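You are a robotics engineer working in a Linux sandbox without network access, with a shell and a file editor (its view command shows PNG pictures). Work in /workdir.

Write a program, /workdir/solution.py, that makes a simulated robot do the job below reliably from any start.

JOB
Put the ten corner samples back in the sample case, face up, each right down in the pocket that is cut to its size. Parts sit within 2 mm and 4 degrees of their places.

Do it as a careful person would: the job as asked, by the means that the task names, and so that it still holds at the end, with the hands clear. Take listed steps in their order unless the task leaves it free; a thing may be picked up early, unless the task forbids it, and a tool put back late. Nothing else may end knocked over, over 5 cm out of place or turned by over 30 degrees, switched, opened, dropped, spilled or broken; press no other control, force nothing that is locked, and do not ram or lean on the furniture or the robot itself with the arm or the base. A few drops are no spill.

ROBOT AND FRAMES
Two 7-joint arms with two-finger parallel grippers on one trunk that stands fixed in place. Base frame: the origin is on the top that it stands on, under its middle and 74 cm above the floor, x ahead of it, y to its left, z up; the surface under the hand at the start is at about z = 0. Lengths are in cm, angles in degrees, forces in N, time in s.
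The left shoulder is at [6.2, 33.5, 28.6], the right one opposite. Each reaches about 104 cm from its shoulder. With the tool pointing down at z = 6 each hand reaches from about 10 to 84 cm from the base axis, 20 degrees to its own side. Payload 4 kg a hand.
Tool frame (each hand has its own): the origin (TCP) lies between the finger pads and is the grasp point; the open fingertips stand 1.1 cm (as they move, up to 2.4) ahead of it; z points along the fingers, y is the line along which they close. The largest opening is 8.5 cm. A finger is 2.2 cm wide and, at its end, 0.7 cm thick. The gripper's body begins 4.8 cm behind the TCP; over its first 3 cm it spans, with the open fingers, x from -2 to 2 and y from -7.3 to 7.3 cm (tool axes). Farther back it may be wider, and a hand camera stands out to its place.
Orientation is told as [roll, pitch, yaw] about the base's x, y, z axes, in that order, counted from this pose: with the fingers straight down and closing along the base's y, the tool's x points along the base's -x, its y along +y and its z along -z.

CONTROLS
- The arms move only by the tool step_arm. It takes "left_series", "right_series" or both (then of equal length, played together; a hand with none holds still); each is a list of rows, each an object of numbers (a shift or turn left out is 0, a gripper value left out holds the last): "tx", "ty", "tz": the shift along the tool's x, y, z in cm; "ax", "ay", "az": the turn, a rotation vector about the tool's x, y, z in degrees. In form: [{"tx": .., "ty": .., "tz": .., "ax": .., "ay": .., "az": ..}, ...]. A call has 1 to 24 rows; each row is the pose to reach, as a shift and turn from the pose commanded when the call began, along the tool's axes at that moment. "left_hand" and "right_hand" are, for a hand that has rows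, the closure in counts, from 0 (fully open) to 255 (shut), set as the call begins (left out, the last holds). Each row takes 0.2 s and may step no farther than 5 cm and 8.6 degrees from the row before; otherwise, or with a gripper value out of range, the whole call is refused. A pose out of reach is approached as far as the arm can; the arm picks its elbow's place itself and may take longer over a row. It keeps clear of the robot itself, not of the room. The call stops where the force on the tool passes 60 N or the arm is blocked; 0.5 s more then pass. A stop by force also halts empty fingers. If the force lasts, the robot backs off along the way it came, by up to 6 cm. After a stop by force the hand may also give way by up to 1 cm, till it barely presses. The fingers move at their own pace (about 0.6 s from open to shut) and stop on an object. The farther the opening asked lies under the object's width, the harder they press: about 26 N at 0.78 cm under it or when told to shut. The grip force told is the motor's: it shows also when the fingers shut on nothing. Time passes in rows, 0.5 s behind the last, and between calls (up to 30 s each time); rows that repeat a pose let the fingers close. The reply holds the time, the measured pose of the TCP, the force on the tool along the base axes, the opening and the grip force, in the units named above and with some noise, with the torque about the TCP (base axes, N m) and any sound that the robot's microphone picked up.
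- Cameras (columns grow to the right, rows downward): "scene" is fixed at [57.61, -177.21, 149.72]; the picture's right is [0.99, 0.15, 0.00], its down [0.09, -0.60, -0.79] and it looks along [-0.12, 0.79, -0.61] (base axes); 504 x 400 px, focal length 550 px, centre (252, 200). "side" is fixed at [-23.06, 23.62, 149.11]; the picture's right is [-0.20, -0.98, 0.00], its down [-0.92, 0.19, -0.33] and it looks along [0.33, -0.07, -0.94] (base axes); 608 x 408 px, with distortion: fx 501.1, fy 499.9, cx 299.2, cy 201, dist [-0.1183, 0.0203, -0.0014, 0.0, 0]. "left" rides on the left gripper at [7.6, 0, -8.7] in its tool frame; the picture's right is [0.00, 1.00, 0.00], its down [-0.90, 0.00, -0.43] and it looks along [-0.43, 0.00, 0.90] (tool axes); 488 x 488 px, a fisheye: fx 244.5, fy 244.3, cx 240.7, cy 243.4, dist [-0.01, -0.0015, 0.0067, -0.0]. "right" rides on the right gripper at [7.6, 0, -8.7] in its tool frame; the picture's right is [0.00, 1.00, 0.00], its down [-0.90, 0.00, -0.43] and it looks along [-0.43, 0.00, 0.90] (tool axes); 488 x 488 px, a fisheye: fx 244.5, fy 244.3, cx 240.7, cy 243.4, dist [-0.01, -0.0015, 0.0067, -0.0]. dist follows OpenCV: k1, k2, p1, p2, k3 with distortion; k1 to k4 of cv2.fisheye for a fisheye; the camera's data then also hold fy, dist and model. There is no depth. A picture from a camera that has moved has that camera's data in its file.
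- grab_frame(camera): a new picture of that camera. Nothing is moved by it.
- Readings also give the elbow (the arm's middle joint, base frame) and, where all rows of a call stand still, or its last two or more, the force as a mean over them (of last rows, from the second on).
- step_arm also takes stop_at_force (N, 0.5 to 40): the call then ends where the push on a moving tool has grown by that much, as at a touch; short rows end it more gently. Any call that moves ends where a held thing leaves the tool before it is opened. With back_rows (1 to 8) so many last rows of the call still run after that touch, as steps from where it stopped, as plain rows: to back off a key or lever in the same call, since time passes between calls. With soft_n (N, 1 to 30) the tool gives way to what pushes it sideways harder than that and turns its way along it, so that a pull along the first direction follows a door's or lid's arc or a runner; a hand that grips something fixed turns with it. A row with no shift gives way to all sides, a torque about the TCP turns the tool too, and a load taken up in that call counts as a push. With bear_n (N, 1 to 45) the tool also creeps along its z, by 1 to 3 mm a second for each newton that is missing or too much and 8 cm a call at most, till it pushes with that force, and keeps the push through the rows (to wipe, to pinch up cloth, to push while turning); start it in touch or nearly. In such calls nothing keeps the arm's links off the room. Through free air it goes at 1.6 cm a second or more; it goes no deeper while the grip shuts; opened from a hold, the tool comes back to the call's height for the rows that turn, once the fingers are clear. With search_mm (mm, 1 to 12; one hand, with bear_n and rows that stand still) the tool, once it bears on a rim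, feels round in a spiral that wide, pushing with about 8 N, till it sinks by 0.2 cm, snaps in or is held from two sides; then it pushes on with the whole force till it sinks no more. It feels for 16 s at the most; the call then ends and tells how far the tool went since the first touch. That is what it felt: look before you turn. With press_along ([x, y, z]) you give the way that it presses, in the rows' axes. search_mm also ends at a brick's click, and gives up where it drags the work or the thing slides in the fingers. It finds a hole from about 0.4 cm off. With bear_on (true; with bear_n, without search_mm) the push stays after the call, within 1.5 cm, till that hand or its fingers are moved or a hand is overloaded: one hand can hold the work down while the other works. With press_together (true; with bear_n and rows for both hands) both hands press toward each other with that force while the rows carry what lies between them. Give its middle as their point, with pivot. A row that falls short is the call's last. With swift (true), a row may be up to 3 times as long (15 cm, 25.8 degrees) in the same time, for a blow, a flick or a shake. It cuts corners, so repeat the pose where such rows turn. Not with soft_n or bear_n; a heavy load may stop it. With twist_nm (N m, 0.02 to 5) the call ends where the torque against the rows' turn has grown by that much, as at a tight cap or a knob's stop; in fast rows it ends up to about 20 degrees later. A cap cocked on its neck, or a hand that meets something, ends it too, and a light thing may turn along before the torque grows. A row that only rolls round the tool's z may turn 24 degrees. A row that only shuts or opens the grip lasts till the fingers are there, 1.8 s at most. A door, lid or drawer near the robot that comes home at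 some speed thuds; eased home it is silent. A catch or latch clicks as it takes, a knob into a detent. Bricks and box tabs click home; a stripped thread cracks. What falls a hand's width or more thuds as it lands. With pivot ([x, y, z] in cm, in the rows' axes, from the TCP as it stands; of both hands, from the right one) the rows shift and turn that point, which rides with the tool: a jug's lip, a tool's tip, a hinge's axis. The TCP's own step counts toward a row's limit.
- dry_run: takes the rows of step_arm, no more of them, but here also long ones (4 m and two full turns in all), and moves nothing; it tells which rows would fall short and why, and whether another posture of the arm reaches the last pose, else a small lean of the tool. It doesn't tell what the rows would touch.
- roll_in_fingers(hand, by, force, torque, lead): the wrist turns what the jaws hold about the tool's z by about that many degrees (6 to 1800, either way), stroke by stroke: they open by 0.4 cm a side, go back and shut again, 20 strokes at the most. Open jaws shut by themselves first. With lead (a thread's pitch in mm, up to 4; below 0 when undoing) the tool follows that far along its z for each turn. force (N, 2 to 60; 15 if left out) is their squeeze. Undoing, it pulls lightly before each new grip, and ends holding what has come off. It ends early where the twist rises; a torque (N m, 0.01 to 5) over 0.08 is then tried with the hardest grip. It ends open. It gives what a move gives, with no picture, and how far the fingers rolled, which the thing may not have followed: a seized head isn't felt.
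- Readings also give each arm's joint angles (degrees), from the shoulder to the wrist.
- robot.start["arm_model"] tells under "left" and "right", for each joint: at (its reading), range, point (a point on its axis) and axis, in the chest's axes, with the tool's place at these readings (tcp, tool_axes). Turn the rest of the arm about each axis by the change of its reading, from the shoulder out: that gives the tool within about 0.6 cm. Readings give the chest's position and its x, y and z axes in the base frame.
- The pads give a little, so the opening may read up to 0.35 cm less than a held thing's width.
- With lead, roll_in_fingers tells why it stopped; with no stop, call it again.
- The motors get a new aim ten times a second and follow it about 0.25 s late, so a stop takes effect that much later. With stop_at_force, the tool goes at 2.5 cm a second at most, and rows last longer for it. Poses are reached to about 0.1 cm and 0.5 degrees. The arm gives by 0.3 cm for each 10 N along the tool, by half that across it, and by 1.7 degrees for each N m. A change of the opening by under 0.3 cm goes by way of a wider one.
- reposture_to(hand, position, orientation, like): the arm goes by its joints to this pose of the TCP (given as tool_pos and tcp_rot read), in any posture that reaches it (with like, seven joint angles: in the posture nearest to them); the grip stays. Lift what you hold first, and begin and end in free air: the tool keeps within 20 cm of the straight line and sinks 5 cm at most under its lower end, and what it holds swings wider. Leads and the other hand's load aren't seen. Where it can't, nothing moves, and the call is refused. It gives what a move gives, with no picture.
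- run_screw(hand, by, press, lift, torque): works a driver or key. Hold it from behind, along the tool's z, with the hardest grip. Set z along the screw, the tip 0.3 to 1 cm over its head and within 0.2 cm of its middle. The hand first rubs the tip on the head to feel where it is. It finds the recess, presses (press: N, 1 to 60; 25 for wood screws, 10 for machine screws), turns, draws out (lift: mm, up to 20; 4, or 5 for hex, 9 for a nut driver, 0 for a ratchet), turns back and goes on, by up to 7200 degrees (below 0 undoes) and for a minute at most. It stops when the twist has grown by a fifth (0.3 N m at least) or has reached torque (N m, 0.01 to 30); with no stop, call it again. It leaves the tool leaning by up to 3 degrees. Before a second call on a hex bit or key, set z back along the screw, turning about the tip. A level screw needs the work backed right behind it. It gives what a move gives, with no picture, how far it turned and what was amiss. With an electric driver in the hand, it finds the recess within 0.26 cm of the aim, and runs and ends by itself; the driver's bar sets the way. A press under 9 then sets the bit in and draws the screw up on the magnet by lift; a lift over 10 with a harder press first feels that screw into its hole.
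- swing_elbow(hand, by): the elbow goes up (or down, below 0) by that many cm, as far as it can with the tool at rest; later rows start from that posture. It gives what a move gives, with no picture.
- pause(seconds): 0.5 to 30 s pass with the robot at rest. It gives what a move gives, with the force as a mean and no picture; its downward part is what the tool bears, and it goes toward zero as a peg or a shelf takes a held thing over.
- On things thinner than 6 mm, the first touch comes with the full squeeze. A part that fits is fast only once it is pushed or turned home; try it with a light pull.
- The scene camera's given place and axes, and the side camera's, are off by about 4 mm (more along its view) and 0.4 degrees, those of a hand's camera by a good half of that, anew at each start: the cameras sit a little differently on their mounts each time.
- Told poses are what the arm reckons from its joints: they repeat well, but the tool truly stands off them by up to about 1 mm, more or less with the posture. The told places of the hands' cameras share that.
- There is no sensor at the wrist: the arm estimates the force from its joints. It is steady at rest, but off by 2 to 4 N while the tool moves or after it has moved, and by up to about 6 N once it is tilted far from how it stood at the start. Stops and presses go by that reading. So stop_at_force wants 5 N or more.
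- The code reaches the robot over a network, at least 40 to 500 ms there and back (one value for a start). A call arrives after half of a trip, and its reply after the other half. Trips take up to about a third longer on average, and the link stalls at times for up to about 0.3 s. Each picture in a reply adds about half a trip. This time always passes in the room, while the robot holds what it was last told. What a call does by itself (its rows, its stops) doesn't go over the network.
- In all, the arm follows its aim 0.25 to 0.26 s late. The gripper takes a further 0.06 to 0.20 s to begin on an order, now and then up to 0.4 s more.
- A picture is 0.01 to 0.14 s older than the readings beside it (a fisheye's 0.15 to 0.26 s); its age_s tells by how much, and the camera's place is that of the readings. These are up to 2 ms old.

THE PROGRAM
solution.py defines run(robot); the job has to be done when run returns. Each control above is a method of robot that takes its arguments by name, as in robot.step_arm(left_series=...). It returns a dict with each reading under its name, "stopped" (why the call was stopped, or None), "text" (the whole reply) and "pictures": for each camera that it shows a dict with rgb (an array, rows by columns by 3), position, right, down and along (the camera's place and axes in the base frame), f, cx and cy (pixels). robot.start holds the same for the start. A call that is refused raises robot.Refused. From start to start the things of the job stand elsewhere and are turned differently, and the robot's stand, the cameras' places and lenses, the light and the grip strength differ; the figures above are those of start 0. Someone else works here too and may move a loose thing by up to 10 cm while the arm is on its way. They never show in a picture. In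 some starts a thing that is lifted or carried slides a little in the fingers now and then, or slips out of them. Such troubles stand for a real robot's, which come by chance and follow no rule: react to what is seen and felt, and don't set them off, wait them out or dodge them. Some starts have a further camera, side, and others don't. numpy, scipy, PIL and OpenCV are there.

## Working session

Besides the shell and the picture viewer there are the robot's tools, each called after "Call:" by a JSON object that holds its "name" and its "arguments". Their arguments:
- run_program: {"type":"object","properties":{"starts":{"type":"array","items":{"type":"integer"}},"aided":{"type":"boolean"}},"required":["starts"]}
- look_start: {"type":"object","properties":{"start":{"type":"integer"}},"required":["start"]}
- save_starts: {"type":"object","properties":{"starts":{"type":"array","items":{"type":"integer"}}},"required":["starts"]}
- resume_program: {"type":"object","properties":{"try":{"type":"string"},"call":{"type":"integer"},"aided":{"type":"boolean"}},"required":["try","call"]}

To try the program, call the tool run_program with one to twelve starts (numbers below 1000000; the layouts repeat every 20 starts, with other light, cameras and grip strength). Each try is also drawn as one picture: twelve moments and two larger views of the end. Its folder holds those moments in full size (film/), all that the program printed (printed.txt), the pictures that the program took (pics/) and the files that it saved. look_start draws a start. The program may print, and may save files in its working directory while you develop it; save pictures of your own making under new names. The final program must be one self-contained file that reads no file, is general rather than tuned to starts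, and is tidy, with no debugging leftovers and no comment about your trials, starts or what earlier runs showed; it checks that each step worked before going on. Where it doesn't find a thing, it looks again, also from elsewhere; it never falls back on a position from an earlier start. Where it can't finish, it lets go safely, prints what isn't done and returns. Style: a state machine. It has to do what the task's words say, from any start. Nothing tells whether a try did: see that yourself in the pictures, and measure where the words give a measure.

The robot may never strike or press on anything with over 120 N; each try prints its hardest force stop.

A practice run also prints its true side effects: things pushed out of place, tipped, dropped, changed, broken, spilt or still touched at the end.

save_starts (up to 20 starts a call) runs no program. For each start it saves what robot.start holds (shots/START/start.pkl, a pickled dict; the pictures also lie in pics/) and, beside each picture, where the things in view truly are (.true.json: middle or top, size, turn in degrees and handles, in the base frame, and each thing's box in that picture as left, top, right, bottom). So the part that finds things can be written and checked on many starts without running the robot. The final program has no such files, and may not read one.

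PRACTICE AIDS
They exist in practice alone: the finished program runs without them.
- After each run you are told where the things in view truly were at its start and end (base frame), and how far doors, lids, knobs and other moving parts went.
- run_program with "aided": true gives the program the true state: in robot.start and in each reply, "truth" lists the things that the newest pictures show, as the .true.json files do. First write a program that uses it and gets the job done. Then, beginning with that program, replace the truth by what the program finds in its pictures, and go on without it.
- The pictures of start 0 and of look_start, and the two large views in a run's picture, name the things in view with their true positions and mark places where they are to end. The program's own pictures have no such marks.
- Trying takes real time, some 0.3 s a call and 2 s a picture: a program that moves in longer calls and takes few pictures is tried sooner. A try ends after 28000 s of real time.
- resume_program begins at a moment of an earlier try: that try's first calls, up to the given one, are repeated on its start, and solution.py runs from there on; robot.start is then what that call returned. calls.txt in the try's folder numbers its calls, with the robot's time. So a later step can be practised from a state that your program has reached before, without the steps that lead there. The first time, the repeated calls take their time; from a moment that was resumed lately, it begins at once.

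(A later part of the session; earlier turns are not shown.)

```bash
cd /workdir && cat src/f_job.py
```

```text
# ---------------------------------------------------------------------------- the job

GOOD_CASE = 0.3  # the least scores that count as seeing a thing
GOOD_SPOT = 0.5
GOOD_FIT = 0.5
SURE_FIT = 0.8

TRIES_PER_REVIEW = 3  # failed tries with one sample, before everything is looked at anew
TRIES_IN_A_ROW = 6    # before the other samples get their turn
MAX_TRIES = 12

# The offsets at which a pocket is felt for: a spiral that is finer than the pocket's play.
PROBES = [apply(level_pose((0, 0, 0), 137.5 * count), (0.05 * np.sqrt(count), 0, 0)) for count in range(26)]

PARKED_HAND = (36, 46, 24)  # with y to its own side
PARKED_JOINTS = [-22, 7, 0, 112, 0, 61, 90]

# Where the hands look from, in the board's frame: (x, y to the hand's own side).
LOOKOUTS = ((-14, 24), (9, 36), (-12, 44))
FURTHER_LOOKOUTS = ((0, 6), (9, 52), (-22, 10))


class State(Enum):
    FIND_CASE = auto()
    CALIBRATE = auto()
    SEARCH = auto()
    CHOOSE = auto()
    MEASURE = auto()
    PLAN = auto()
    PICK = auto()
    CARRY = auto()
    INSERT = auto()
    CHECK = auto()
    SET_DOWN = auto()
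    RECOVER = auto()
    REVIEW = auto()
    FINISH = auto()
    END = auto()


class Job:
    """The state machine. Each state is the method of its name, which returns the next state."""

    def __init__(self, robot):
        self.arms = [Arm(robot, "right"), Arm(robot, "left")]
        self.arm = self.arms[1]  # the one at work; the other is parked
        self.board = self.case = self.leaflet = None
        self.places = {}  # each sample's pose, as last seen
        self.seated = {}  # the samples that are right down in their pockets, with the arm that put them there
        self.doubted = []  # those of them that are to be felt once more
        self.review_due = False
        self.reviewed = False  # since a sample was last gripped
        self.setbacks = Counter()  # by sample
        self.failures = Counter()  # by sample, arm and gripped leg
        self.false_leads = []
        self.sample = None  # the one being worked on
        self.views = []
        self.grip = None
        self.spot = None  # where to put it down if it has to be gripped anew
        self.held = None  # its pose in the tool's frame, while it is in the fingers

    def run(self):
        state = State.FIND_CASE
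        while state is not State.END:
            try:
                state = getattr(self, state.name.lower())()
            except Exception as trouble:  # whatever it is, the hand must still let go safely
                print(f"{state.name}: {trouble}")
                self.count_setback()
                excess = self.setbacks[self.sample] - MAX_TRIES
                state = State.RECOVER if excess <= 3 else State.FINISH if excess <= 5 else State.END
        missing = [sample.name for sample in SAMPLES if sample not in self.seated]
        print("Not in their pockets: " + ", ".join(missing) if missing else "All samples are in their pockets.")

    def count_setback(self):
        self.setbacks[self.sample] += 1
        self.failures[self.sample, self.arm, self.grip and self.grip.leg] += 1
        self.review_due |= self.sample is not None and self.setbacks[self.sample] % TRIES_PER_REVIEW == 0

    # ------------------------------------------------------------------------ states

    def find_case(self):
        """Find the case, and the leaflet behind it, which the hands must keep off."""
        for lookout, arm in itertools.product((None, (35, 40, 32), (35, 15, 32)), self.arms):
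            if lookout:
                arm.follow(arm.route([arm.brought_to(arm.pose, np.multiply(lookout, (1, arm.sign, 1)))]))
            rough, score = spot_case(arm.look(None))
            if score > GOOD_CASE:
                self.leaflet = spot_leaflet([arm.look(rough) for arm in self.arms], rough)
                self.board = self.case = rough
                return State.CALIBRATE
        raise Setback("the case is not to be seen")

    def calibrate(self):
        """Learn how each camera sits on its hand, and the case's exact pose."""
        for arm in self.arms:
            self.use(arm)
            views = self.look_at_case()
            case = spot_case(views[0])[0]
            for _ in range(2):
                case, arm.mount = fit_mount(views, [fit_case(view, case, SAMPLES) for view in views])
            if min(len(pocket_edges(view, case, SAMPLES, 1).points) for view in views) < 150:
                arm.mount = np.eye(4)
                raise Setback("the pictures of the case disagree")
            self.case = case
        self.board = self.case
        return State.SEARCH

    def search(self):
        """Look around till every sample whose place is not known has been seen."""
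        wanted = [sample for sample in self.to_do() if sample not in self.places]
        arms = sorted(self.arms, key=lambda arm: arm is not self.arm)
        lookouts = [(arm, apply(self.board, (x, arm.sign * y, 21)))
                    for some in (LOOKOUTS, FURTHER_LOOKOUTS) for arm in arms for x, y in some]
        if self.sample:
            lookouts.insert(0, (self.arm, at_height(self.arm.pose[:2, 3], 21)))
        at_least = 1 if len(wanted) == 1 else len(arms) * len(LOOKOUTS)
        best = {}
        for count, (arm, position) in enumerate(lookouts, 1):
            self.use(arm)
            view = self.look_from(arm.upright(position, self.viewing_twist()))
            for sample in wanted:
                sighting = self.likeliest(view, sample)
                if sample not in best or sighting.score > best[sample].score:
                    best[sample] = sighting
                    self.places[sample] = sighting.pose
            if count >= at_least and min(score for score, _ in best.values()) > GOOD_SPOT:
                break
        return State.CHOOSE

    def choose(self):
        """Take the next sample of the leaflet, or one that lies on the case, and the arm for it."""
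        def urgency(sample):
            return -(self.setbacks[sample] // TRIES_IN_A_ROW), self.on_case(self.middle_of(sample))

        def effort(arm):
            costs = [grip.cost for grip in grips_for(arm, self.grips_of(arm), self.seat)]
            distance = norm(self.middle_of(self.sample) - arm.shoulder)
            return min(costs + [3]) + 0.03 * distance + 0.5 * self.failures[self.sample, arm, None]

        self.grip = None
        if self.doubted:
            self.sample = self.doubted.pop()
            self.use(self.seated.pop(self.sample))
            return State.CHECK
        if self.review_due:
            return State.REVIEW
        if not self.to_do():
            return State.FINISH if self.reviewed else State.REVIEW
        if any(sample not in self.places for sample in self.to_do()):
            return State.SEARCH
        self.sample = max(self.to_do(), key=urgency)
        self.use(min(self.arms, key=effort))
        return State.MEASURE

    def measure(self):
        """Fit the sample's pose, and its neighbours', from two sides."""
        sample, middle = self.sample, self.middle_of(self.sample)
        self.arm.set_fingers(FULL_OPENING)
        over = self.arm.upright(at_height(middle[:2], max(10, middle[2] + 7)), self.viewing_twist())
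        self.views = [self.look_from(over @ make_pose(shift)) for shift in ((-7, -4, 0), (-2, 4, 0))]
        if not self.refit(sample, GOOD_FIT):
            self.false_leads.append((sample, middle))
            del self.places[sample]
            raise Setback(f"the {sample.name} sample is not where it seemed to be")
        for other in self.to_do():
            if other is not sample and norm(self.middle_of(other) - self.middle_of(sample)) < 14:
                self.refit(other, SURE_FIT)
        if norm((self.middle_of(sample) - middle)[:2]) > 4:
            raise Setback(f"the {sample.name} sample needs a closer look")
        return State.PLAN

    def plan(self):
        """Find a grip that takes the sample to its pocket, or else to a spot where it is easier to grip."""
        arm, sample, pose = self.arm, self.sample, self.places[self.sample]
        grips = sorted(self.grips_of(arm), key=lambda grip: grip.cost)
        direct = [(grip, self.seat, None) for grip in grips_for(arm, grips, self.seat)[:15]]
        by_a_spot = ((grip, spot, spot) for grip in grips[:15]
                     for spot in itertools.islice(self.spots(grip.tool), 1))
        for grip, goal, spot in itertools.chain(direct, by_a_spot):
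            above = raised(grip.tool, APPROACH)
            if arm.can_visit([pose @ above, pose @ grip.tool, pose @ above, goal @ above, goal @ grip.tool]):
                self.grip, self.spot = grip, spot
                return State.PICK
        raise Setback(f"there is no way to grip the {sample.name} sample")

    def pick(self):
        """Feel the way down to the grip, shut the fingers and lift the sample."""
        arm, sample, grip = self.arm, self.sample, self.grip
        self.travel(self.places[sample] @ raised(grip.tool, APPROACH))
        self.confirm_place()
        arm.set_fingers(grip.opening)
        way = [self.places[sample] @ raised(grip.tool, height) for height in (APPROACH - 1, 0)]
        arm.follow(way, 0.4, stop_at_force=8)
        if gap(arm.pose, way[-1])[0] > 0.3:
            raise Setback(f"the fingers met something beside the {sample.name} sample")
        self.confirm_place()
        self.reviewed = False
        arm.set_fingers(0)
        if abs(arm.opening - sample.width) > 0.15:
            raise Setback(f"the fingers did not close on the {sample.name} sample")
        pose = self.places[sample]
        self.held = inv(arm.pose) @ pose
        height = max(CARRY_HEIGHT, pose[2, 3] + 1.5)
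        lifted = level_pose((*pose[:2, 3], height), yaw_of(pose)) @ inv(self.held)
        arm.follow([raised(arm.pose, 1.5), arm.within_reach(lifted)], 1.0)
        self.check_hold()
        return State.CARRY if self.spot is None else State.SET_DOWN

    def carry(self):
        """Bring the sample beside its pocket, from where the camera sees them both."""
        hover, pocket = self.above_seat(CARRY_HEIGHT - POCKET_FLOOR), apply(self.seat, self.sample.middle)
        camera, ahead = apply(hover, CAMERA), hover[:3, 2]
        aim = camera + ahead * (pocket - camera)[2] / ahead[2]
        view = self.look_from(make_pose(pocket - aim) @ hover)
        self.spot = self.seat
        self.measure_hold(view)
        self.measure_pocket(view)
        return State.INSERT

    def insert(self):
        """Lower the sample gently; as long as it lands on the rim, lift it and try a hair to the side."""
        arm = self.arm
        self.travel(self.above_seat(CARRY_HEIGHT - POCKET_FLOOR))
        arm.follow([self.above_seat(1.0)], 0.25, stop_at_force=8)
        height, rims = self.offset_from_seat()[2], []
        for probe in PROBES:
            if height > 1.4:
                self.spot, self.review_due = None, True
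                break
            hover = max([0.9] + [rim + 0.35 for rim in rims[-1:]])
            arm.line_up(arm.pose[:3, 3] - self.offset_from_seat() + probe + (0, 0, hover))
            arm.touch_down(hover + 0.45, 0.06)
            self.check_hold()
            height = self.offset_from_seat()[2]
            if height < 0.25 or (len(rims) > 1 and height < min(rims) - 0.25):
                self.let_go()
                return State.CHECK
            rims.append(height)
        raise Setback(f"the {self.sample.name} sample does not go into its pocket")

    def check(self):
        """Touch the sample's corner and both its ends, and feel whether all three are right down."""
        arm, sample = self.arm, self.sample
        arm.set_fingers(0)
        ridge, end = max(0.5, sample.ridge), sample.length - 1
        places = apply(self.seat, at_height(((end, ridge), (ridge, ridge), (ridge, end)), sample.height + 1.2))
        starts, heights = arm.leaning_to(places), []
        self.travel(raised(starts[0], 1))
        for start in starts:
            arm.follow([raised(arm.pose, max(0, start[2, 3] - arm.pose[2, 3])), start], 1.2)
            arm.touch_down(1.8, 0.2)
            if self.felt_height() > 0.15:
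                arm.touch_down(self.felt_height() + 0.6, 0.1)
            heights.append(self.felt_height())
        arm.rise(2)
        if np.ptp(heights) > 0.2 or abs(np.mean(heights)) > 0.25:
            raise Setback(f"the {sample.name} sample is not right down in its pocket")
        self.seated[sample] = arm
        return State.CHOOSE

    def set_down(self):
        """Put the sample down to be gripped anew: on the spot chosen for that, or else on a free one."""
        tool, spot, self.spot = inv(self.held), self.spot, None
        if spot is None:
            spots = itertools.islice(self.spots(tool), 0, 60, 4)
            spot = next((spot for spot in spots if self.arm.can_visit([spot @ tool])), self.places[self.sample])
        self.travel(raised(spot, CARRY_HEIGHT - spot[2, 3]) @ tool)
        self.put_down()
        self.count_setback()
        return State.CHOOSE

    def recover(self):
        """Free the hand after a step that did not work."""
        arm, sample = self.arm, self.sample
        arm.step([arm.pose])
        if sample is None:
            return State.FIND_CASE
        if self.is_holding():
            return State.SET_DOWN
        if self.held is not None:
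            self.held = None
            del self.places[sample]
        elif arm.reading("grip_force") > 5:
            arm.set_fingers(min(arm.opening + 0.6, FULL_OPENING))
        arm.rise(max(0, 10 - arm.pose[2, 3]))
        return State.CHOOSE

    def review(self):
        """Look the case over. A sample that may no longer be in its place is felt once more."""
        if self.review_due:
            self.review_due = False
            self.park()
            self.places = {sample: pose for sample, pose in self.places.items() if sample not in self.to_do()}
        views = self.look_at_case()
        rough, score = spot_case(views[0], yaw_of(self.case), 45)
        distance, angle = gap(rough, self.case)
        if score > GOOD_CASE and (distance > 0.6 or angle > 2):
            self.move_case(rough)
        self.doubted = [sample for sample in self.seated if not self.looks_seated(views, sample)]
        self.reviewed = True
        return State.CHOOSE

    def finish(self):
        if self.is_holding():
            self.put_down()
        if self.case is not None:
            self.park()
        return State.END

    # ------------------------------------------------------------------------ what is known

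    def to_do(self):
        return [sample for sample in SAMPLES if sample not in self.seated and self.setbacks[sample] < MAX_TRIES]

    @property
    def seat(self):
        return self.case @ SEATS[self.sample]

    def move_case(self, case):
        self.case = case
        self.places.update({sample: case @ SEATS[sample] for sample in self.seated})

    def above_seat(self, height):
        """The tool's pose that holds the sample this high over its pocket's floor."""
        return raised(self.seat, height) @ inv(self.held)

    def offset_from_seat(self):
        foot = self.sample.middle * (1, 1, 0)
        return apply(self.arm.pose @ self.held, foot) - apply(self.seat, foot)

    def felt_height(self):
        """How far the shut fingertips are above where the seated sample's face would be."""
        return self.sample.headroom(apply(inv(self.seat) @ self.arm.pose, SHUT_TIPS))

    def middle_of(self, sample):
        return apply(self.places[sample], sample.middle)

    def on_case(self, position):
        return (abs(apply(inv(self.case), position)[:2]) < CASE_HALF).all()

    def furniture(self):
        return furniture_boxes(self.board, self.case, self.leaflet, self.arms)

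    def obstacles(self):
        return self.furniture() + [box for sample, pose in self.places.items() if sample is not self.sample
                                   for box in sample_boxes(sample, pose)]

    def grips_of(self, arm):
        """This arm's grips on the sample; those on a leg that failed before cost more."""
        return [grip._replace(cost=grip.cost + 0.3 * self.failures[self.sample, arm, grip.leg])
                for grip in possible_grips(arm, self.sample, self.places[self.sample], self.obstacles())]

    def spots(self, tool):
        """Free spots where the sample can be put with this grip, and then be taken with the best."""
        return (spot for spot in free_spots(self.sample, self.arm.pose[:3, 3], self.board, self.obstacles())
                if self.arm.strain(spot @ tool) == self.arm.strain(spot @ grip_pose(self.sample)) == 0
                and self.room([spot @ raised(tool, APPROACH)]) > 2)

    # ------------------------------------------------------------------------ looking

    def viewing_twist(self):
        """Which way round the hand looks: another after each look that failed."""
        return self.arm.sign * (-100, -40, 80)[self.failures[self.sample, self.arm, None] % 3]

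    def look_from(self, pose):
        """A picture from this pose, or from as near it as there is room and reach for."""
        arm = self.arm
        back = make_pose(unit((arm.shoulder - pose[:3, 3]) * (1, 1, 0)))
        for _ in range(25):
            if self.room([arm.within_reach(pose)]) > 1:
                break
            pose = back @ pose
        self.travel(arm.within_reach(pose))
        return arm.look(self.board)

    def look_at_case(self):
        """Four pictures of the case from different sides; the first shows all of it."""
        arm = self.arm
        arm.set_fingers(FULL_OPENING)
        cameras = [arm.upright(apply(self.case, (2, y, z)), arm.sign * twist)
                   for y, z, twist in ((0, 13, 80), (8, 10, 0), (-8, 10, 0), (0, 13, -80))]
        return [self.look_from(camera @ make_pose((-CAMERA[0], 0, 0))) for camera in cameras]

    def likeliest(self, view, sample):
        """The best sighting of the sample in this picture, with doubt on places that are taken or have misled."""
        taken = [self.middle_of(other) for other in self.places
                 if other in self.seated or (sample.name == "silver" and other is not sample)]
        doubtful = 2 * taken + [place for other, place in self.false_leads if other is sample]

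        def doubt(pose):
            return 0.2 * sum(norm((apply(pose, sample.middle) - place)[:2]) < 3 for place in doubtful)

        centres = [at_height(view.camera[:2, 3], height) for height in ((2.0, 4.5) if self.sample else (2.0,))]
        return max((Sighting(score - doubt(pose), pose) for centre in centres
                    for score, pose in spot_sample(view, sample, self.leaflet, centre, 28, 4)),
                   key=lambda sighting: sighting.score)

    def refit(self, sample, least):
        """Fit a sample near where it was last seen. Tells whether it was found."""
        middle = self.middle_of(sample)
        heights = (3.6, 5.0) if self.on_case(middle) else (2.0,)
        score, pose = max((measure_sample(self.views, sample, self.leaflet, at_height(middle[:2], height))
                           for height in heights), key=lambda sighting: sighting.score)
        if score > least:
            self.places[sample] = pose
        return score > least

    def confirm_place(self):
        """See that the sample still lies where it was measured, and refine that."""
        sample, view = self.sample, self.arm.look(self.board)
        self.views.append(view)
        pose = fit_lying(self.views, sample, self.places[sample]).pose
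        if fit_sample([view], sample, Belief(pose, (0.05, 0.05, 0.05, 0.5, 0.5, 0.5), pose)).score < 0.4:
            raise Setback(f"the {sample.name} sample has moved")
        self.places[sample] = pose

    def measure_hold(self, view):
        """Fit how the sample sits in the fingers: as it was gripped, or slid and tipped along their pads."""
        sample, tool = self.sample, self.arm.pose
        gripped, pads = tool @ squared(sample, self.held), tool @ make_pose((0, 0, 2))
        score, pose = max((fit_sample([view], sample, Belief(gripped, (slide, 0.04, slide / 2, 0.5, tip, 0.25), pads))
                           for slide, tip in ((0.3, 3), (0.1, 0.8))), key=lambda sighting: sighting.score)
        if score < 0.3 or abs(self.arm.opening - sample.width) > 0.3:
            raise Setback(f"the {sample.name} sample sits badly in the fingers")
        self.held = inv(tool) @ pose

    def measure_pocket(self, view):
        """Fit the case anew in the picture that shows the held sample, so that the camera's errors cancel."""
        empty = [sample for sample in SAMPLES if sample not in self.seated]
        hidden = cv2.dilate(view.cover(self.arm.pose @ self.held, self.sample.legs()), disc(3))
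        case = fit_case(view, flat(self.case), empty, hidden)
        if len(pocket_edges(view, case, [self.sample], 1, hidden).points) < 4 * self.sample.length:
            self.spot, self.review_due = None, True
            raise Setback(f"the {self.sample.name} sample's pocket is not to be seen")
        self.move_case(case)

    def looks_seated(self, views, sample):
        seat = self.case @ SEATS[sample]
        score, pose = fit_lying(views, sample, seat)
        corners = at_height(sample.outline(), sample.height)
        return score > 0.4 and (abs(apply(pose, corners) - apply(seat, corners)) < (0.8, 0.8, 0.3)).all()

    # ------------------------------------------------------------------------ moving

    def use(self, arm):
        if arm is not self.arm:
            self.park()
            self.arm = arm

    def park(self):
        arm = self.arm
        self.travel(arm.upright(np.multiply(PARKED_HAND, (1, arm.sign, 1)), -90 * arm.sign))
        arm.take_posture(PARKED_JOINTS)

    def room(self, poses):
        """How far the hand, with what it holds, stays from the furniture at these poses."""
        points = hand_points(self.arm.opening)
        if self.held is not None:
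            points = np.r_[points, apply(self.held, np.concatenate(self.sample.legs()))]
        return clearance(np.concatenate([apply(pose, points) for pose in poses]), self.furniture())

    def travel(self, goal):
        """Go to goal over the samples. If need be, turn on the way where there is more room."""
        arm = self.arm
        ends = [raised(end, self.lack_of_height(end)) for end in (arm.pose, goal)]
        roomy = [arm.brought_to(end, np.r_[np.clip(end[0, 3], 24, self.board[0, 3] + 7), end[1:3, 3]])
                 for end in ends]
        ways = arm.route(ends + [goal]), arm.route([ends[0], *roomy, ends[1], goal])
        arrived = arm.follow(max(ways, key=lambda way: min(self.room(way), 1)))
        if self.held is not None:
            self.check_hold()
        if not (arrived and arm.is_at(goal)):
            raise Setback(f"the {arm.side} arm did not get through")

    def lack_of_height(self, tool):
        """How far the tool must rise from this pose to pass over the samples."""
        if self.held is None:
            return max(0, TRAVEL_HEIGHT - tool[2, 3])
        return max(0, CARRY_HEIGHT - apply(tool @ self.held, at_height(self.sample.outline(), 0))[:, 2].min())

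    def is_holding(self):
        return self.held is not None and self.arm.opening > self.sample.width / 2

    def check_hold(self):
        if not self.is_holding():
            raise Setback(f"the {self.sample.name} sample has slipped out")

    def put_down(self):
        self.arm.touch_down(CARRY_HEIGHT + 0.6, 0.3)
        self.check_hold()
        self.let_go()

    def let_go(self):
        arm = self.arm
        self.places[self.sample], self.held = arm.pose @ self.held, None
        arm.set_fingers(self.sample.width + 0.6)
        arm.rise(APPROACH)


def run(robot):
    Job(robot).run()
```

```bash
cd /workdir && cat dev.py ed.py sm.py lg.sh bench.py devlib.py; cat t19.py; ls runs; diff src/c_part.py src_013/c_part.py
```

```text
# ======================= dev logging
import pickle as _pk, time as _tm, traceback as _tb
_L=open('log.txt','w'); _T={}; _S=[]; _J=[None]; _clk=[0]
np.set_printoptions(precision=2,suppress=True,linewidth=200)
def _log(*a): print('%6.1f'%_clk[0],*a,file=_L,flush=True)
class _Rob:
    def __init__(s,r): s.r=r; s.start=r.start; s.Refused=r.Refused; s.note(r.start)
    def note(s,r):
        for t in r.get('truth') or []: _T[t['name'].replace(' corner sample','')]=t
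        _clk[0]=r.get('clock',_clk[0])
    def __getattr__(s,n):
        def f(**k):
            r=getattr(s.r,n)(**k)
            if n=='grab_frame': s.note(r)
            _clk[0]=r.get('clock',_clk[0])
            if n=='dry_run': _log('   dry',r['text'][:260])
            elif r.get('stopped'): _log('   STOP',r['stopped'][:90])
            for key in r:
                if 'sound' in key or 'heard' in key or 'since the first' in key: _log('   ',key,r[key])
            return r
        return f
def _err(sm,p):
    t=_T.get(sm.name)
    if not t: return np.r_[apply(p,sm.middle),yaw_of(p),tilt_of(p)]
    L=sm.length
    return np.r_[apply(p,(L/2,L/2,sm.height/2))-t['centre'],wrap(np.degrees(np.arctan2(p[1,0],p[0,0]))-t['yaw']),tilt_of(p),t['tilt']]
def _wrap(cls,name,after):
    f=getattr(cls,name)
    def g(s,*a,**k):
        r=f(s,*a,**k); after(s,r,*a,**k); return r
    setattr(cls,name,g)
_st=['']
def _state(name):
    f=getattr(Job,name)
    def g(s):
        _J[0]=s;_st[0]=name;_log(name.upper(),s.sample and s.sample.name,s.arm.side)
        if _clk[0]>1800: raise KeyboardInterrupt
        try: return f(s)
        except Exception as e: _log('!!!',type(e).__name__,e,'' if isinstance(e,Setback) else _tb.format_exc()); raise
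    setattr(Job,name,g)
for _s in State:
    if _s is not State.END: _state(_s.name.lower())
def _look(a,v,*_):
    j=_J[0];v.no=len(_S)
    _S.append(dict(tag=_st[0],name=j.sample and j.sample.name,side=a.side,pic={k:x for k,x in v.picture.items() if k!='rgb'},truth=dict(_T),pose=a.pose,width=a.opening,mount=a.mount,board=j.board,case=j.case,leaflet=j.leaflet,held=j.held,places={k.name:p for k,p in j.places.items()},seated=[k.name for k in j.seated],clock=_clk[0]))
_wrap(Arm,'look',_look)
def _step(a,r,poses,**k):
    j=_J[0];x=''
    if _st[0]=='insert' and j.held is not None:
        e=inv(j.seat)@a.pose@j.held;m=j.sample.middle*(1,1,0);x='in seat %s %s'%(apply(e,m)-m,turn_of(e))
    g=gap(a.pose,poses[-1])
    _log('   step',len(poses),*['%s=%s'%i for i in k.items()],a.pose[:3,3].round(1),'off %.2f %.2f'%g,'F',a.reading('wrist_force'),'w',a.opening,x or np.round(a.reading('joint angles')).astype(int))
_wrap(Arm,'step',_step)
def _td(a,r,*_):
    j=_J[0]
    if _st[0]=='check': _log('  touch',j.sample.name,'%.2f'%j.felt_height(),a.reading('wrist_force'))
_wrap(Arm,'touch_down',_td)
def _tr(j,r):
    j.arm.look(j.board);t=_T.get(j.sample.name)
    if t: _log('  truth',j.sample.name,t['foot_top_z'],t['tilt'],t['yaw'],'seat-true',_err(j.sample,j.seat)[:3],_T['sample case']['centre'])
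_wrap(Job,'insert',_tr)
_fs=fit_sample;_ms=measure_sample;_q=[0]
def fit_sample(views,sm,b,*a,**k):
    r=_fs(views,sm,b,*a,**k)
    if not _q[0]:
        d=inv(b.frame)@r.pose@inv(b.pose)@b.frame
        _log('  fit',sm.name,[v.no for v in views],'%.2f'%r.score,'err',_err(sm,r.pose),'chg',d[:3,3],turn_of(d))
    return r
def measure_sample(views,sm,*a):
    _q[0]=1;r=_ms(views,sm,*a);_q[0]=0
    _log('  meas',sm.name,[v.no for v in views],'%.2f'%r.score,'err',_err(sm,r.pose));return r
_fc=fit_case
def fit_case(v,*a):
    r=_fc(v,*a)
    if _st[0]!='calibrate': _log('  case',v.no,r[:3,3],'%.2f'%yaw_of(r),len(pocket_edges(v,r,[_J[0].sample],1,*a[2:]).points))
    return r
_wrap(Job,'likeliest',lambda j,r,v,sm:r.score>.4 and _log('  spot',sm.name,v.no,'%.2f'%r.score,_err(sm,r.pose)))
_wrap(Job,'plan',lambda j,r:_log('  grip cost %.2f yaw %d lean %d open %.1f'%(j.grip.cost,round(tool_yaw(j.grip.tool)),round(tilt_of(j.grip.tool@FINGERS_DOWN)),j.grip.opening-j.sample.width),j.grip.tool[:3,3],'spot',None if j.spot is None else j.spot[:3,3]))
_wrap(Job,'calibrate',lambda j,r:_log('  cal',j.case[:2,3],'%.2f'%yaw_of(j.case),'leaflet',j.leaflet[:2,3],_T.get('sample case leaflet',{}).get('centre'),*[np.r_[a.mount[:3,3],turn_of(a.mount)] for a in j.arms]))
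_sc=spot_case
def spot_case(v,*a):
    r=_sc(v,*a);_log('  spotcase',v.no,r[0][:2,3],'%.1f %.2f'%(yaw_of(r[0]),r[1]));return r
_wrap(Job,'looks_seated',lambda j,r,v,sm:_log('  looks',sm.name,r))
_run=run
_print=print
def print(*a,**k):
    if k or 'pockets' in a[0]: _print(*a,**k)
def run(robot):
    try: _run(_Rob(robot))
    except KeyboardInterrupt: pass
    except Exception: _log(_tb.format_exc()); raise
    finally: _pk.dump(_S,open('meta.pkl','wb')); _log('cpu',_tm.process_time())
def sub(f,a,b):
    f='/workdir/'+(f if '.' in f else {'a':'src/a_base.py','b':'src/b_view.py','c':'src/c_part.py','d':'src/d_arm.py','e':'src/e_plan.py','f':'src/f_job.py'}[f])
    s=open(f).read()
    if isinstance(a,tuple):
        assert s.count(a[0])==1,(f,a[0],s.count(a[0])); i=s.index(a[0]); j=s.index(a[1],i+1) if a[1] else len(s); s=s[:i]+b+s[j:]
    else:
        assert s.count(a)==1,(f,a,s.count(a)); s=s.replace(a,b)
    open(f,'w').write(s)
import sys,re,glob
# one entry per attempt; attempts that went in at the first probe with a clean check are only counted
for d in sorted(glob.glob('/workdir/runs/'+sys.argv[1]+'*')):
    out=[];lc=None
    for l in open(d+'/log.txt'):
        p=l.split()
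        if len(p)<2: continue
        if p[1]=='MEASURE': out.append('%4d %s %s'%(float(p[0]),p[2],p[3][0]));first=1;continue
        if p[1]=='REVIEW': out.append('%4d REVIEW'%float(p[0]));continue
        if not out: out.append('start')
        a=''
        if p[1]=='meas' and first: a=' m'+re.search(r'\] (\S+)',l)[1];first=0
        elif p[1]=='grip': a=' g%s/%s'%(p[5],p[7])+('' if 'None' in l else ' RELAY')
        elif 'stop_at_force=5' in l and 'in seat' in l: a=' z'+re.search(r'in seat \[(.*?)\]',l)[1].split()[2]
        elif p[1]=='case':
            c=[float(x) for x in re.search(r'\[(.*?)\]',l)[1].split()[:2]]
            if lc and abs(c[0]-lc[0])+abs(c[1]-lc[1])>.45: a=' CASE%s'%c
            lc=c
        elif p[1]=='looks' and p[3]=='False': a=' ?'+p[2]
        elif p[1]=='touch' and abs(float(p[3]))>.13: a=' t'+p[3]
        elif p[1]=='!!!': a=' !'+re.sub(r'the \w+ sample ?','',' '.join(p[3:]))[:50]
        elif p[1]=='cpu': a=' end '+p[0]
        out[-1]+=a
    plain=lambda s:re.fullmatch(r' *\d+ \w+ \w m(0\.[6-9]\d|1.00) g\S+ z(-0\.?\d*|0\.?[01]?\d?)',s)
    print('==',d.split('/')[-1],sum(map(bool,map(plain,out))),'plain');print('\n'.join(s for s in out if not plain(s) and s!='start'))
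#!/bin/sh
awk -v a=$2 -v b=$3 '$1>=a && $1<=b' runs/$1/log.txt | sed 's/  */ /g; s/\[ /[/g; s/ \]/]/g' | grep -E "${4:-.}" | cut -c1-${5:-130}
from off import *
from multiprocessing import Pool
def one(d):
    out=[];R=Run(d)
    for i,m in enumerate(R.S):
        sm=BY.get(m['name'])
        if m['tag']=='carry':
            v=R.view(i);tool=m['pose']
            s,p=fit_held(v,sm,tool@squared(sm,m['held']),tool@make_pose((0,0,2)))
            out.append(('hold',sm.name,d[5:],i,np.r_[s,perr(m,sm.name,p)]))
        if m['tag']=='measure' and R.S[i-1]['tag']=='measure' and i+1<len(R.S) and R.S[i+1]['tag']=='pick':
            V=[R.view(i-1),R.view(i)];c=apply(tpose(m,sm.name),sm.middle);c[2]=2 if c[2]<2.5 else 3.6 if c[2]<4 else 5
            s,p=measure_sample(V,sm,m['leaflet'],c,furniture_boxes(m['board'],m['case'],m['leaflet'],[])+[b for n,q in m['places'].items() if n!=sm.name for b in sample_boxes(BY[n],q)])
            out.append(('meas',sm.name,d[5:],i,np.r_[s,perr(m,sm.name,p)]))
    return out
if __name__=='__main__':
    O=sum(Pool(2).map(one,sorted(sum([glob.glob('runs/%s*'%a) for a in sys.argv[1:]],[]))),[])
    for k in('meas','hold'):
        print(k,*['%s %.2f/%.2f'%(n[:3],np.mean(s),np.min(s)) for n in BY for s in[[o[4][0] for o in O if o[:2]==(k,n)]]],np.sqrt(np.mean([o[4][1:]**2 for o in O if o[0]==k],0)).round(3))
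    for o in O:
        if o[4][0]<.55 or norm(o[4][1:4])>.3 or abs(o[4][5])>2.5: print(*o)
import numpy as np, pickle
from scipy.spatial.transform import Rotation as Rot
R0=np.diag([-1.,1.,-1.])
def rpy(r,p,y): return Rot.from_euler('xyz',[r,p,y],degrees=True).as_matrix()@R0
class Arm:
    def __init__(s,robot,side):
        s.r=robot; s.side=side; s.last=robot.start; s.sync()
    def meas(s):
        return np.array(s.last[s.side+'_tool_pos'],float), rpy(*s.last[s.side+'_tcp_rot'])
    def sync(s): s.p,s.R=s.meas()
    def move(s,p,R=None,hand=None,step=4.0,turn=8.0,hold=1,**kw):
        p=np.array(p,float); R=s.R if R is None else R
        while True:
            d=s.R.T@(p-s.p); a=Rot.from_matrix(s.R.T@R).as_rotvec(degrees=True)
            n=int(max(1,np.ceil(np.linalg.norm(d)/step),np.ceil(np.linalg.norm(a)/turn)))
            m=min(n,24-hold)
            fr=[(i+1)/n for i in range(m)]; fr+= [fr[-1]]*hold
            rows=[dict(zip(('tx','ty','tz','ax','ay','az'),map(float,np.r_[d*f,a*f]))) for f in fr]
            args={s.side+'_series':rows}
            if hand is not None: args[s.side+'_hand']=hand
            s.last=s.r.step_arm(**args,**kw)
            if s.last['stopped']:
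                print('STOP',s.last['stopped']); s.sync(); return s.last
            s.p=s.p+s.R@d*fr[-1]; s.R=s.R@Rot.from_rotvec(a*fr[-1],degrees=True).as_matrix()
            if m==n: return s.last
def wrap(a): return (a+180)%360-180
def base(side): return np.array([6.,33. if side=='left' else -33.])
def azim(side,p): d=p[:2]-base(side); return np.degrees(np.arctan2(d[1],d[0]))
def yaw_of(R): return np.degrees(np.arctan2(-R[1,0]-R[0,1],R[1,1]-R[0,0]))
def follow(s,poses,hand=None,**kw):
    poses=poses+[poses[-1]]
    while poses:
        ch,poses=poses[:24],poses[24:]
        rows=[dict(zip(('tx','ty','tz','ax','ay','az'),map(float,np.r_[s.R.T@(p-s.p),Rot.from_matrix(s.R.T@R).as_rotvec(degrees=True)]))) for p,R in ch]
        args={s.side+'_series':rows}
        if hand is not None: args[s.side+'_hand']=hand
        s.last=s.r.step_arm(**args,**kw)
        if s.last['stopped']:
            print('STOP',s.last['stopped']); s.sync(); return s.last
        s.p,s.R=ch[-1]
    return s.last
def travel(s,p,R,hand=None):
    p=np.array(p,float)
    j7=s.last[s.side+'_joint angles'][6]*(1 if s.side=='right' else -1)
    y0=yaw_of(s.R);y1=yaw_of(R)
    t0=j7+wrap(y0-azim(s.side,s.p)+180-j7); t1=wrap(y1-azim(s.side,p)+180)
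    dy=t1-t0+wrap(azim(s.side,p)-azim(s.side,s.p))
    l0=Rot.from_matrix(s.R@rpy(0,0,y0).T).as_rotvec(degrees=True);l1=Rot.from_matrix(R@rpy(0,0,y1).T).as_rotvec(degrees=True)
    n=int(max(1,np.ceil(np.linalg.norm(p-s.p)/4),np.ceil(np.hypot(dy,np.linalg.norm(l1-l0))/7.5)))
    return follow(s,[(s.p+(p-s.p)*f,Rot.from_rotvec(l0+(l1-l0)*f,degrees=True).as_matrix()@rpy(0,0,y0+dy*f)) for f in np.arange(1,n+1)/n],hand)
from off import *
ims=[]
for d in sorted(glob.glob('runs/010*')):
    R=Run(d)
    for i in [[i for i,m in enumerate(R.S) if m['tag']=='review'][-4]]+[i for i,m in enumerate(R.S) if m['tag']=='calibrate'][::4]:
        m=R.S[i];v=R.view(i);c=level_pose((*m['truth']['sample case']['centre'][:2],0),0)
        px=v.project(apply(c,np.r_[lattice([-12.8,12.8],np.arange(-14,15),[2.4])]));pb=v.project(apply(c,lattice(np.arange(-12,12),[-20,20],[.9])))
        print(d[9:],i,m['side'],'cast',v.cast,'lining',np.median(read(v.tone,px)[read(v.clear,px)>.99],0),'board',np.median(read(v.tone,pb)[read(v.clear,pb)>.99],0))
        if m['tag']=='review' and d[-2:] in('14','19'): ims.append(cv2.resize(v.rgb,None,fx=.8,fy=.8))
save('a',tile(ims,2))
003_start0
004_start0
005_start1
005_start16
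006_start20
006_start24
006_start28
006_start33
006_start39
006_start45
006_start53
006_start6
007_start1
007_start15
008_start15
009_start1
009_start15
009_start2
009_start7
010_start14
010_start19
010_start36
010_start5
011_start14
012_start5
013_start10
013_start17
013_start3
013_start34
013_start4
013_start9
135c135
< def fit_sample(views, sample, belief, least_points=40):
---
> def fit_sample(views, sample, belief):
149c149
<             total += max(len(found), least_points)
---
>             total += max(len(found), 40)
155,163c155,158
< def fit_lying(views, sample, rough, boxes):
<     """The fit of a sample near this pose: at rest on the boxes, unless another pose is clearly better."""
<     def fit(pose, spread):
<         return fit_sample(views, sample, Belief(pose, spread, pose @ make_pose(sample.middle)))
< 
<     free = fit(rough, (0.5, 0.5, 0.6, 7, 7, 5))
<     resting = fit(settled(sample, free.pose, boxes), (0.4, 0.4, 0.08, 1, 1, 4))
<     sunk = apply(resting.pose, sample.middle)[2] - apply(free.pose, sample.middle)[2]
<     return free if free.score > resting.score + 0.07 + 0.2 * max(0, sunk) else resting
---
> def fit_either(views, sample, likely, possible):
>     """The fit with the likely belief, unless the one with the wider belief is clearly better."""
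>     usual, unusual = (fit_sample(views, sample, belief) for belief in (likely, possible))
>     return usual if usual.score > unusual.score - 0.07 else unusual
166c161,169
< def measure_sample(views, sample, leaflet, near, boxes):
---
> def fit_lying(views, sample, rough):
>     """The fit of a sample that lies at about this pose, most likely level."""
>     middle = level_pose(apply(rough, sample.middle), yaw_of(rough))
>     level = middle @ make_pose(-sample.middle)
>     return fit_either(views, sample, Belief(level, (0.5, 0.5, 0.6, 0.3, 0.3, 5), middle),
>                       Belief(rough, (0.5, 0.5, 0.6, 7, 7, 5), middle))
> 
> 
> def measure_sample(views, sample, leaflet, near):
170c173
<     return max((fit_lying(views, sample, pose, boxes) for score, pose in rough if score > least),
---
>     return max((fit_lying(views, sample, pose) for score, pose in rough if score > least),
172,182d174
< 
< 
< def fit_held(view, sample, gripped, pads):
<     """The fit of a held sample: as it was gripped, unless it has clearly slid or tipped between the pads."""
<     def fit(pose, spread):
<         return fit_sample([view], sample, Belief(pose, spread, pads), least_points=20)
< 
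<     unmoved = fit(gripped, (0.1, 0.04, 0.05, 0.5, 0.8, 0.25))
<     tipped = [pads @ make_pose(turn=(0, angle, 0)) @ inv(pads) @ gripped for angle in (0, -7, 7, -14, 14)]
<     moved = max((fit(pose, (0.3, 0.04, 0.2, 0.5, 3, 0.25)) for pose in tipped), key=lambda sighting: sighting.score)
<     return moved if moved.score > unmoved.score + 0.08 else unmoved
```

```bash
cd /workdir && cat off.py t13.py t18.py ins.py callno.py; nproc
```

```text
import pickle,glob,os,sys,time
for f in sorted(glob.glob('/workdir/src/*.py')): exec(compile(open(f).read(),f,'exec'))
np.set_printoptions(precision=2,suppress=True,linewidth=160)
class FA:
    def __init__(s): s.mount=np.eye(4); s.tint=np.array([.06,-.14])
def mkview(s,arm):
    arm.pose=s['pose'];arm.opening=s['width'];return View(s['pic'],arm,level_pose((*s['truth']['cream work board']['centre'][:2],0),0))
BY={s.name:s for s in SAMPLES}
def tile(ims,n):
    ims=list(ims)+[np.zeros_like(ims[0])]*(-len(ims)%n)
    return np.vstack([np.hstack(ims[i:i+n]) for i in range(0,len(ims),n)])
def save(name,im): cv2.imwrite('/workdir/v/'+name+'.png',np.clip(im,0,255).astype(np.uint8)[...,::-1])
def board_tint(V,case):
    P=apply(case,lattice(np.linspace(-15,15,16),[-21,-20,-19,19,20,21],[BOARD_TOP]));T=[]
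    for v in V:
        px=v.project(P);T.append(tone_of(read(v.rgb,px))[read(v.clear,px)>.99,1:])
    return np.median(np.concatenate(T),0)
def load(f):
    S=pickle.load(open(f,'rb'));A={}
    c=f+'.cal'
    if os.path.exists(c):
        for side,(m,t) in pickle.load(open(c,'rb')).items(): A[side]=FA();A[side].mount=m;A[side].tint=t
        return S,A
    for side in('left','right'):
        a=A[side]=FA();V=[mkview(s,a) for s in S if s['tag']=='cal' and s['side']==side]
        case,sc=spot_case(V[0])
        for _ in range(2): case,a.mount=fit_mount(V,[fit_case(v,case,SAMPLES)[0] for v in V])
        a.tint=board_tint(V,case); print(f,side,case[:2,3],round(yaw_of(case),2),a.mount[:3,3],turn_of(a.mount),a.tint)
    pickle.dump({k:(a.mount,a.tint) for k,a in A.items()},open(c,'wb'))
    return S,A

def tpose(s,n):
    t=s['truth'][n];L=t['size'][0]
    return level_pose(t['centre'],t['yaw'])@make_pose((-L/2,-L/2,-BY[n].height/2))
def perr(s,n,p):
    t=s['truth'][n];L=t['size'][0]
    return np.r_[apply(p,(L/2,L/2,BY[n].height/2))-t['centre'],wrap(np.degrees(np.arctan2(p[1,0],p[0,0]))-t['yaw']),tilt_of(p)-t['tilt']]
def crop(v,sm,p,k=2,half=80,E=None):
    c=v.project(apply(p,(sm.length/2.3,sm.length/2.3,1)));M=np.array([[k,0,k*(half-c[0])],[0,k,k*(half-c[1])]])
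    im=cv2.warpAffine(v.rgb*(.6+.4*v.clear[...,None]),M,(int(2*half*k),)*2,flags=cv2.INTER_CUBIC)
    for q in v.project(apply(p,outline_in(v,sm,p)[0])): cv2.circle(im,tuple(np.round(M@[*q,1]).astype(int)),1,(0,255,255),-1)
    if E is not None:
        for q in E.pixels: cv2.circle(im,tuple(np.round(M@[*q,1]).astype(int)),0,(255,0,255),-1)
    return im

class Run:
    def __init__(s,d):
        s.d=d if d.startswith('runs') else 'runs/'+d; s.S=pickle.load(open(s.d+'/meta.pkl','rb'))
        F=[f for f in glob.glob(s.d+'/pics/*.png') if not os.path.basename(f).startswith('000_')]
        s.F=sorted(F,key=lambda f:int(os.path.basename(f).split('_')[0]))
    def view(s,i,arm=None):
        m=s.S[i];a=arm or FA()
        if arm is None: a.mount=[x for x in s.S if x['side']==m['side']][-1]['mount']
        a.pose=m['pose'];a.opening=m['width'];assert m['side'] in s.F[i]
        v=View(dict(m['pic'],rgb=cv2.imread(s.F[i])[...,::-1]),a,m['board']);v.no=i;return v
from off import *
ims=[]
for d,i in(('013_start9',76),('013_start34',69),('013_start17',67)):
    R=Run(d);m=R.S[i];sm=BY[m['name']];v=R.view(i);tool=m['pose'];g=tool@squared(sm,m['held']);pads=tool@make_pose((0,0,2))
    print(d,'prior err in tool',tool[:3,:3].T@perr(m,sm.name,g)[:3],perr(m,sm.name,g)[3:],m['width'])
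    for a in(0,-7,7,-14,14):
        s,p=fit_sample([v],sm,Belief(pads@make_pose(turn=(0,a,0))@inv(pads)@g,(0.3,0.04,0.2,0.5,3,0.25),pads),20);print('  ',a,'%.2f'%s,perr(m,sm.name,p))
    ims.append(crop(v,sm,g,1.7,115))
save('sil',tile(ims,3))
from off import *
from multiprocessing import Pool
def one(d):
    R=Run(d);I=[i for i,m in enumerate(R.S) if m['tag']=='review'][-4:];V=[R.view(i) for i in I];m=R.S[I[-1]];o=d[5:]
    rough,sc=spot_case(V[0],yaw_of(m['case']),45);o+=' case %.2f %.2f %.1f\n'%(sc,*gap(rough,m['case']))
    for sm in SAMPLES:
        seat=m['case']@SEATS[sm];s,p=fit_lying(V,sm,seat);c=at_height(sm.outline(),sm.height)
        sp=max(spot_sample(v,sm,m['leaflet'],at_height(apply(seat,sm.middle)[:2],3.6),2,1)[0].score for v in V)
        o+=' %s %.2f/%.2f/%.2f'%(sm.name[:3],s,norm(apply(p,c)-apply(seat,c),axis=1).max(),sp)
    sm=BY['red'];v=V[1];seat=m['case']@SEATS[sm]
    a=crop(v,sm,seat,1.5,100);v.rgb=paint(v,sm)[...,None]*np.full(3,255,np.float32)
    return o,a,crop(v,sm,seat,1.5,100)
if __name__=='__main__':
    O=Pool(2).map(one,sorted(glob.glob('runs/010*')))
    for o in O: print(o[0])
    save('a',tile([o[1] for o in O]+[o[2] for o in O],4))
import re,sys
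d=sys.argv[1]
for n in sys.argv[2:]:
    on=0
    for l in open('runs/'+d+'/log.txt'):
        p=l.split()
        if len(p)<2: continue
        if p[1].isupper() and p[1]!='STOP':
            on=p[1]=='INSERT' and p[2]==n
            if on: print('--',d,n)
        elif on and p[1]!='STOP': print(re.sub(r'\s+',' ',l)[:170])
import sys,re
def no(d,t):
    return max(int(l.split()[0]) for l in open('runs/%s/calls.txt'%d) if float(l.split()[1])<=t+.051)
for d in sys.argv[1:]:
    prev=None
    for l in open('runs/%s/log.txt'%d):
        p=l.split()
        if len(p)>2 and p[1]=='INSERT': n=p[2:]
        if 'stop_at_force=5' in l and 'in seat' in l and float(re.search(r'in seat \[(.*?)\]',l)[1].split()[2])>.25: print(d,n,no(d,float(prev.split()[0])),prev[prev.index('in seat'):].strip())
        if 'step' in l: prev=l
2
```

View /workdir/v/sil.png

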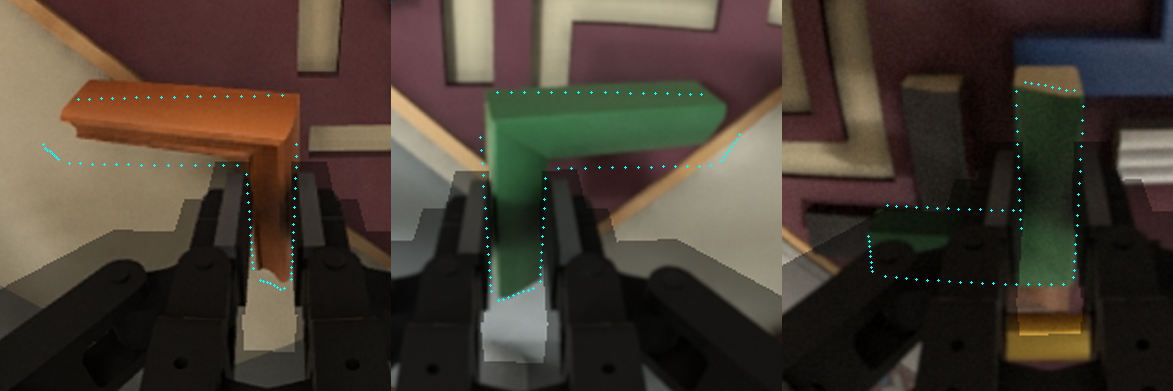

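```bash
cd /workdir && OMP_NUM_THREADS=1 python t13.py
```

```text
013_start9 prior err in tool [-0.21 -0.15 -0.87] [ -1.3  -11.51] 1.43
   0 0.39 [ -0.33   0.22   0.61  -1.47 -11.26]
   -7 0.35 [-0.25  0.14  0.56 -1.4  -9.17]
   7 0.35 [ -0.44   0.3    0.77  -1.5  -10.38]
   -14 0.37 [ 0.15 -0.24 -0.07 -1.33 -2.08]
   14 0.35 [-0.48  0.33  0.85 -1.52 -9.5 ]
013_start34 prior err in tool [-0.14  0.09 -0.72] [ 0.53 -8.68] 1.79
   0 0.46 [ 0.06 -0.11  0.22  0.66 -1.06]
   -7 0.48 [ 0.06 -0.11  0.2   0.65 -0.09]
   7 0.45 [ 0.07 -0.11  0.29  0.66 -2.95]
   -14 0.46 [ 0.08 -0.09  0.22  0.56  0.78]
   14 0.43 [ 0.24  0.02  0.61  0.52 -6.67]
013_start17 prior err in tool [-0.01  0.04  0.06] [-0.2  -0.45] 1.75
   0 0.55 [-0.    0.01  0.1  -0.12  0.7 ]
   -7 0.65 [-0.21 -0.2   0.15 -0.16  1.78]
   7 0.45 [ 0.18  0.19  0.04 -0.09  3.96]
   -14 0.65 [-0.25 -0.24 -0.03 -0.17  7.47]
   14 0.30 [ 0.31  0.36  0.17 -0.1   9.69]
```

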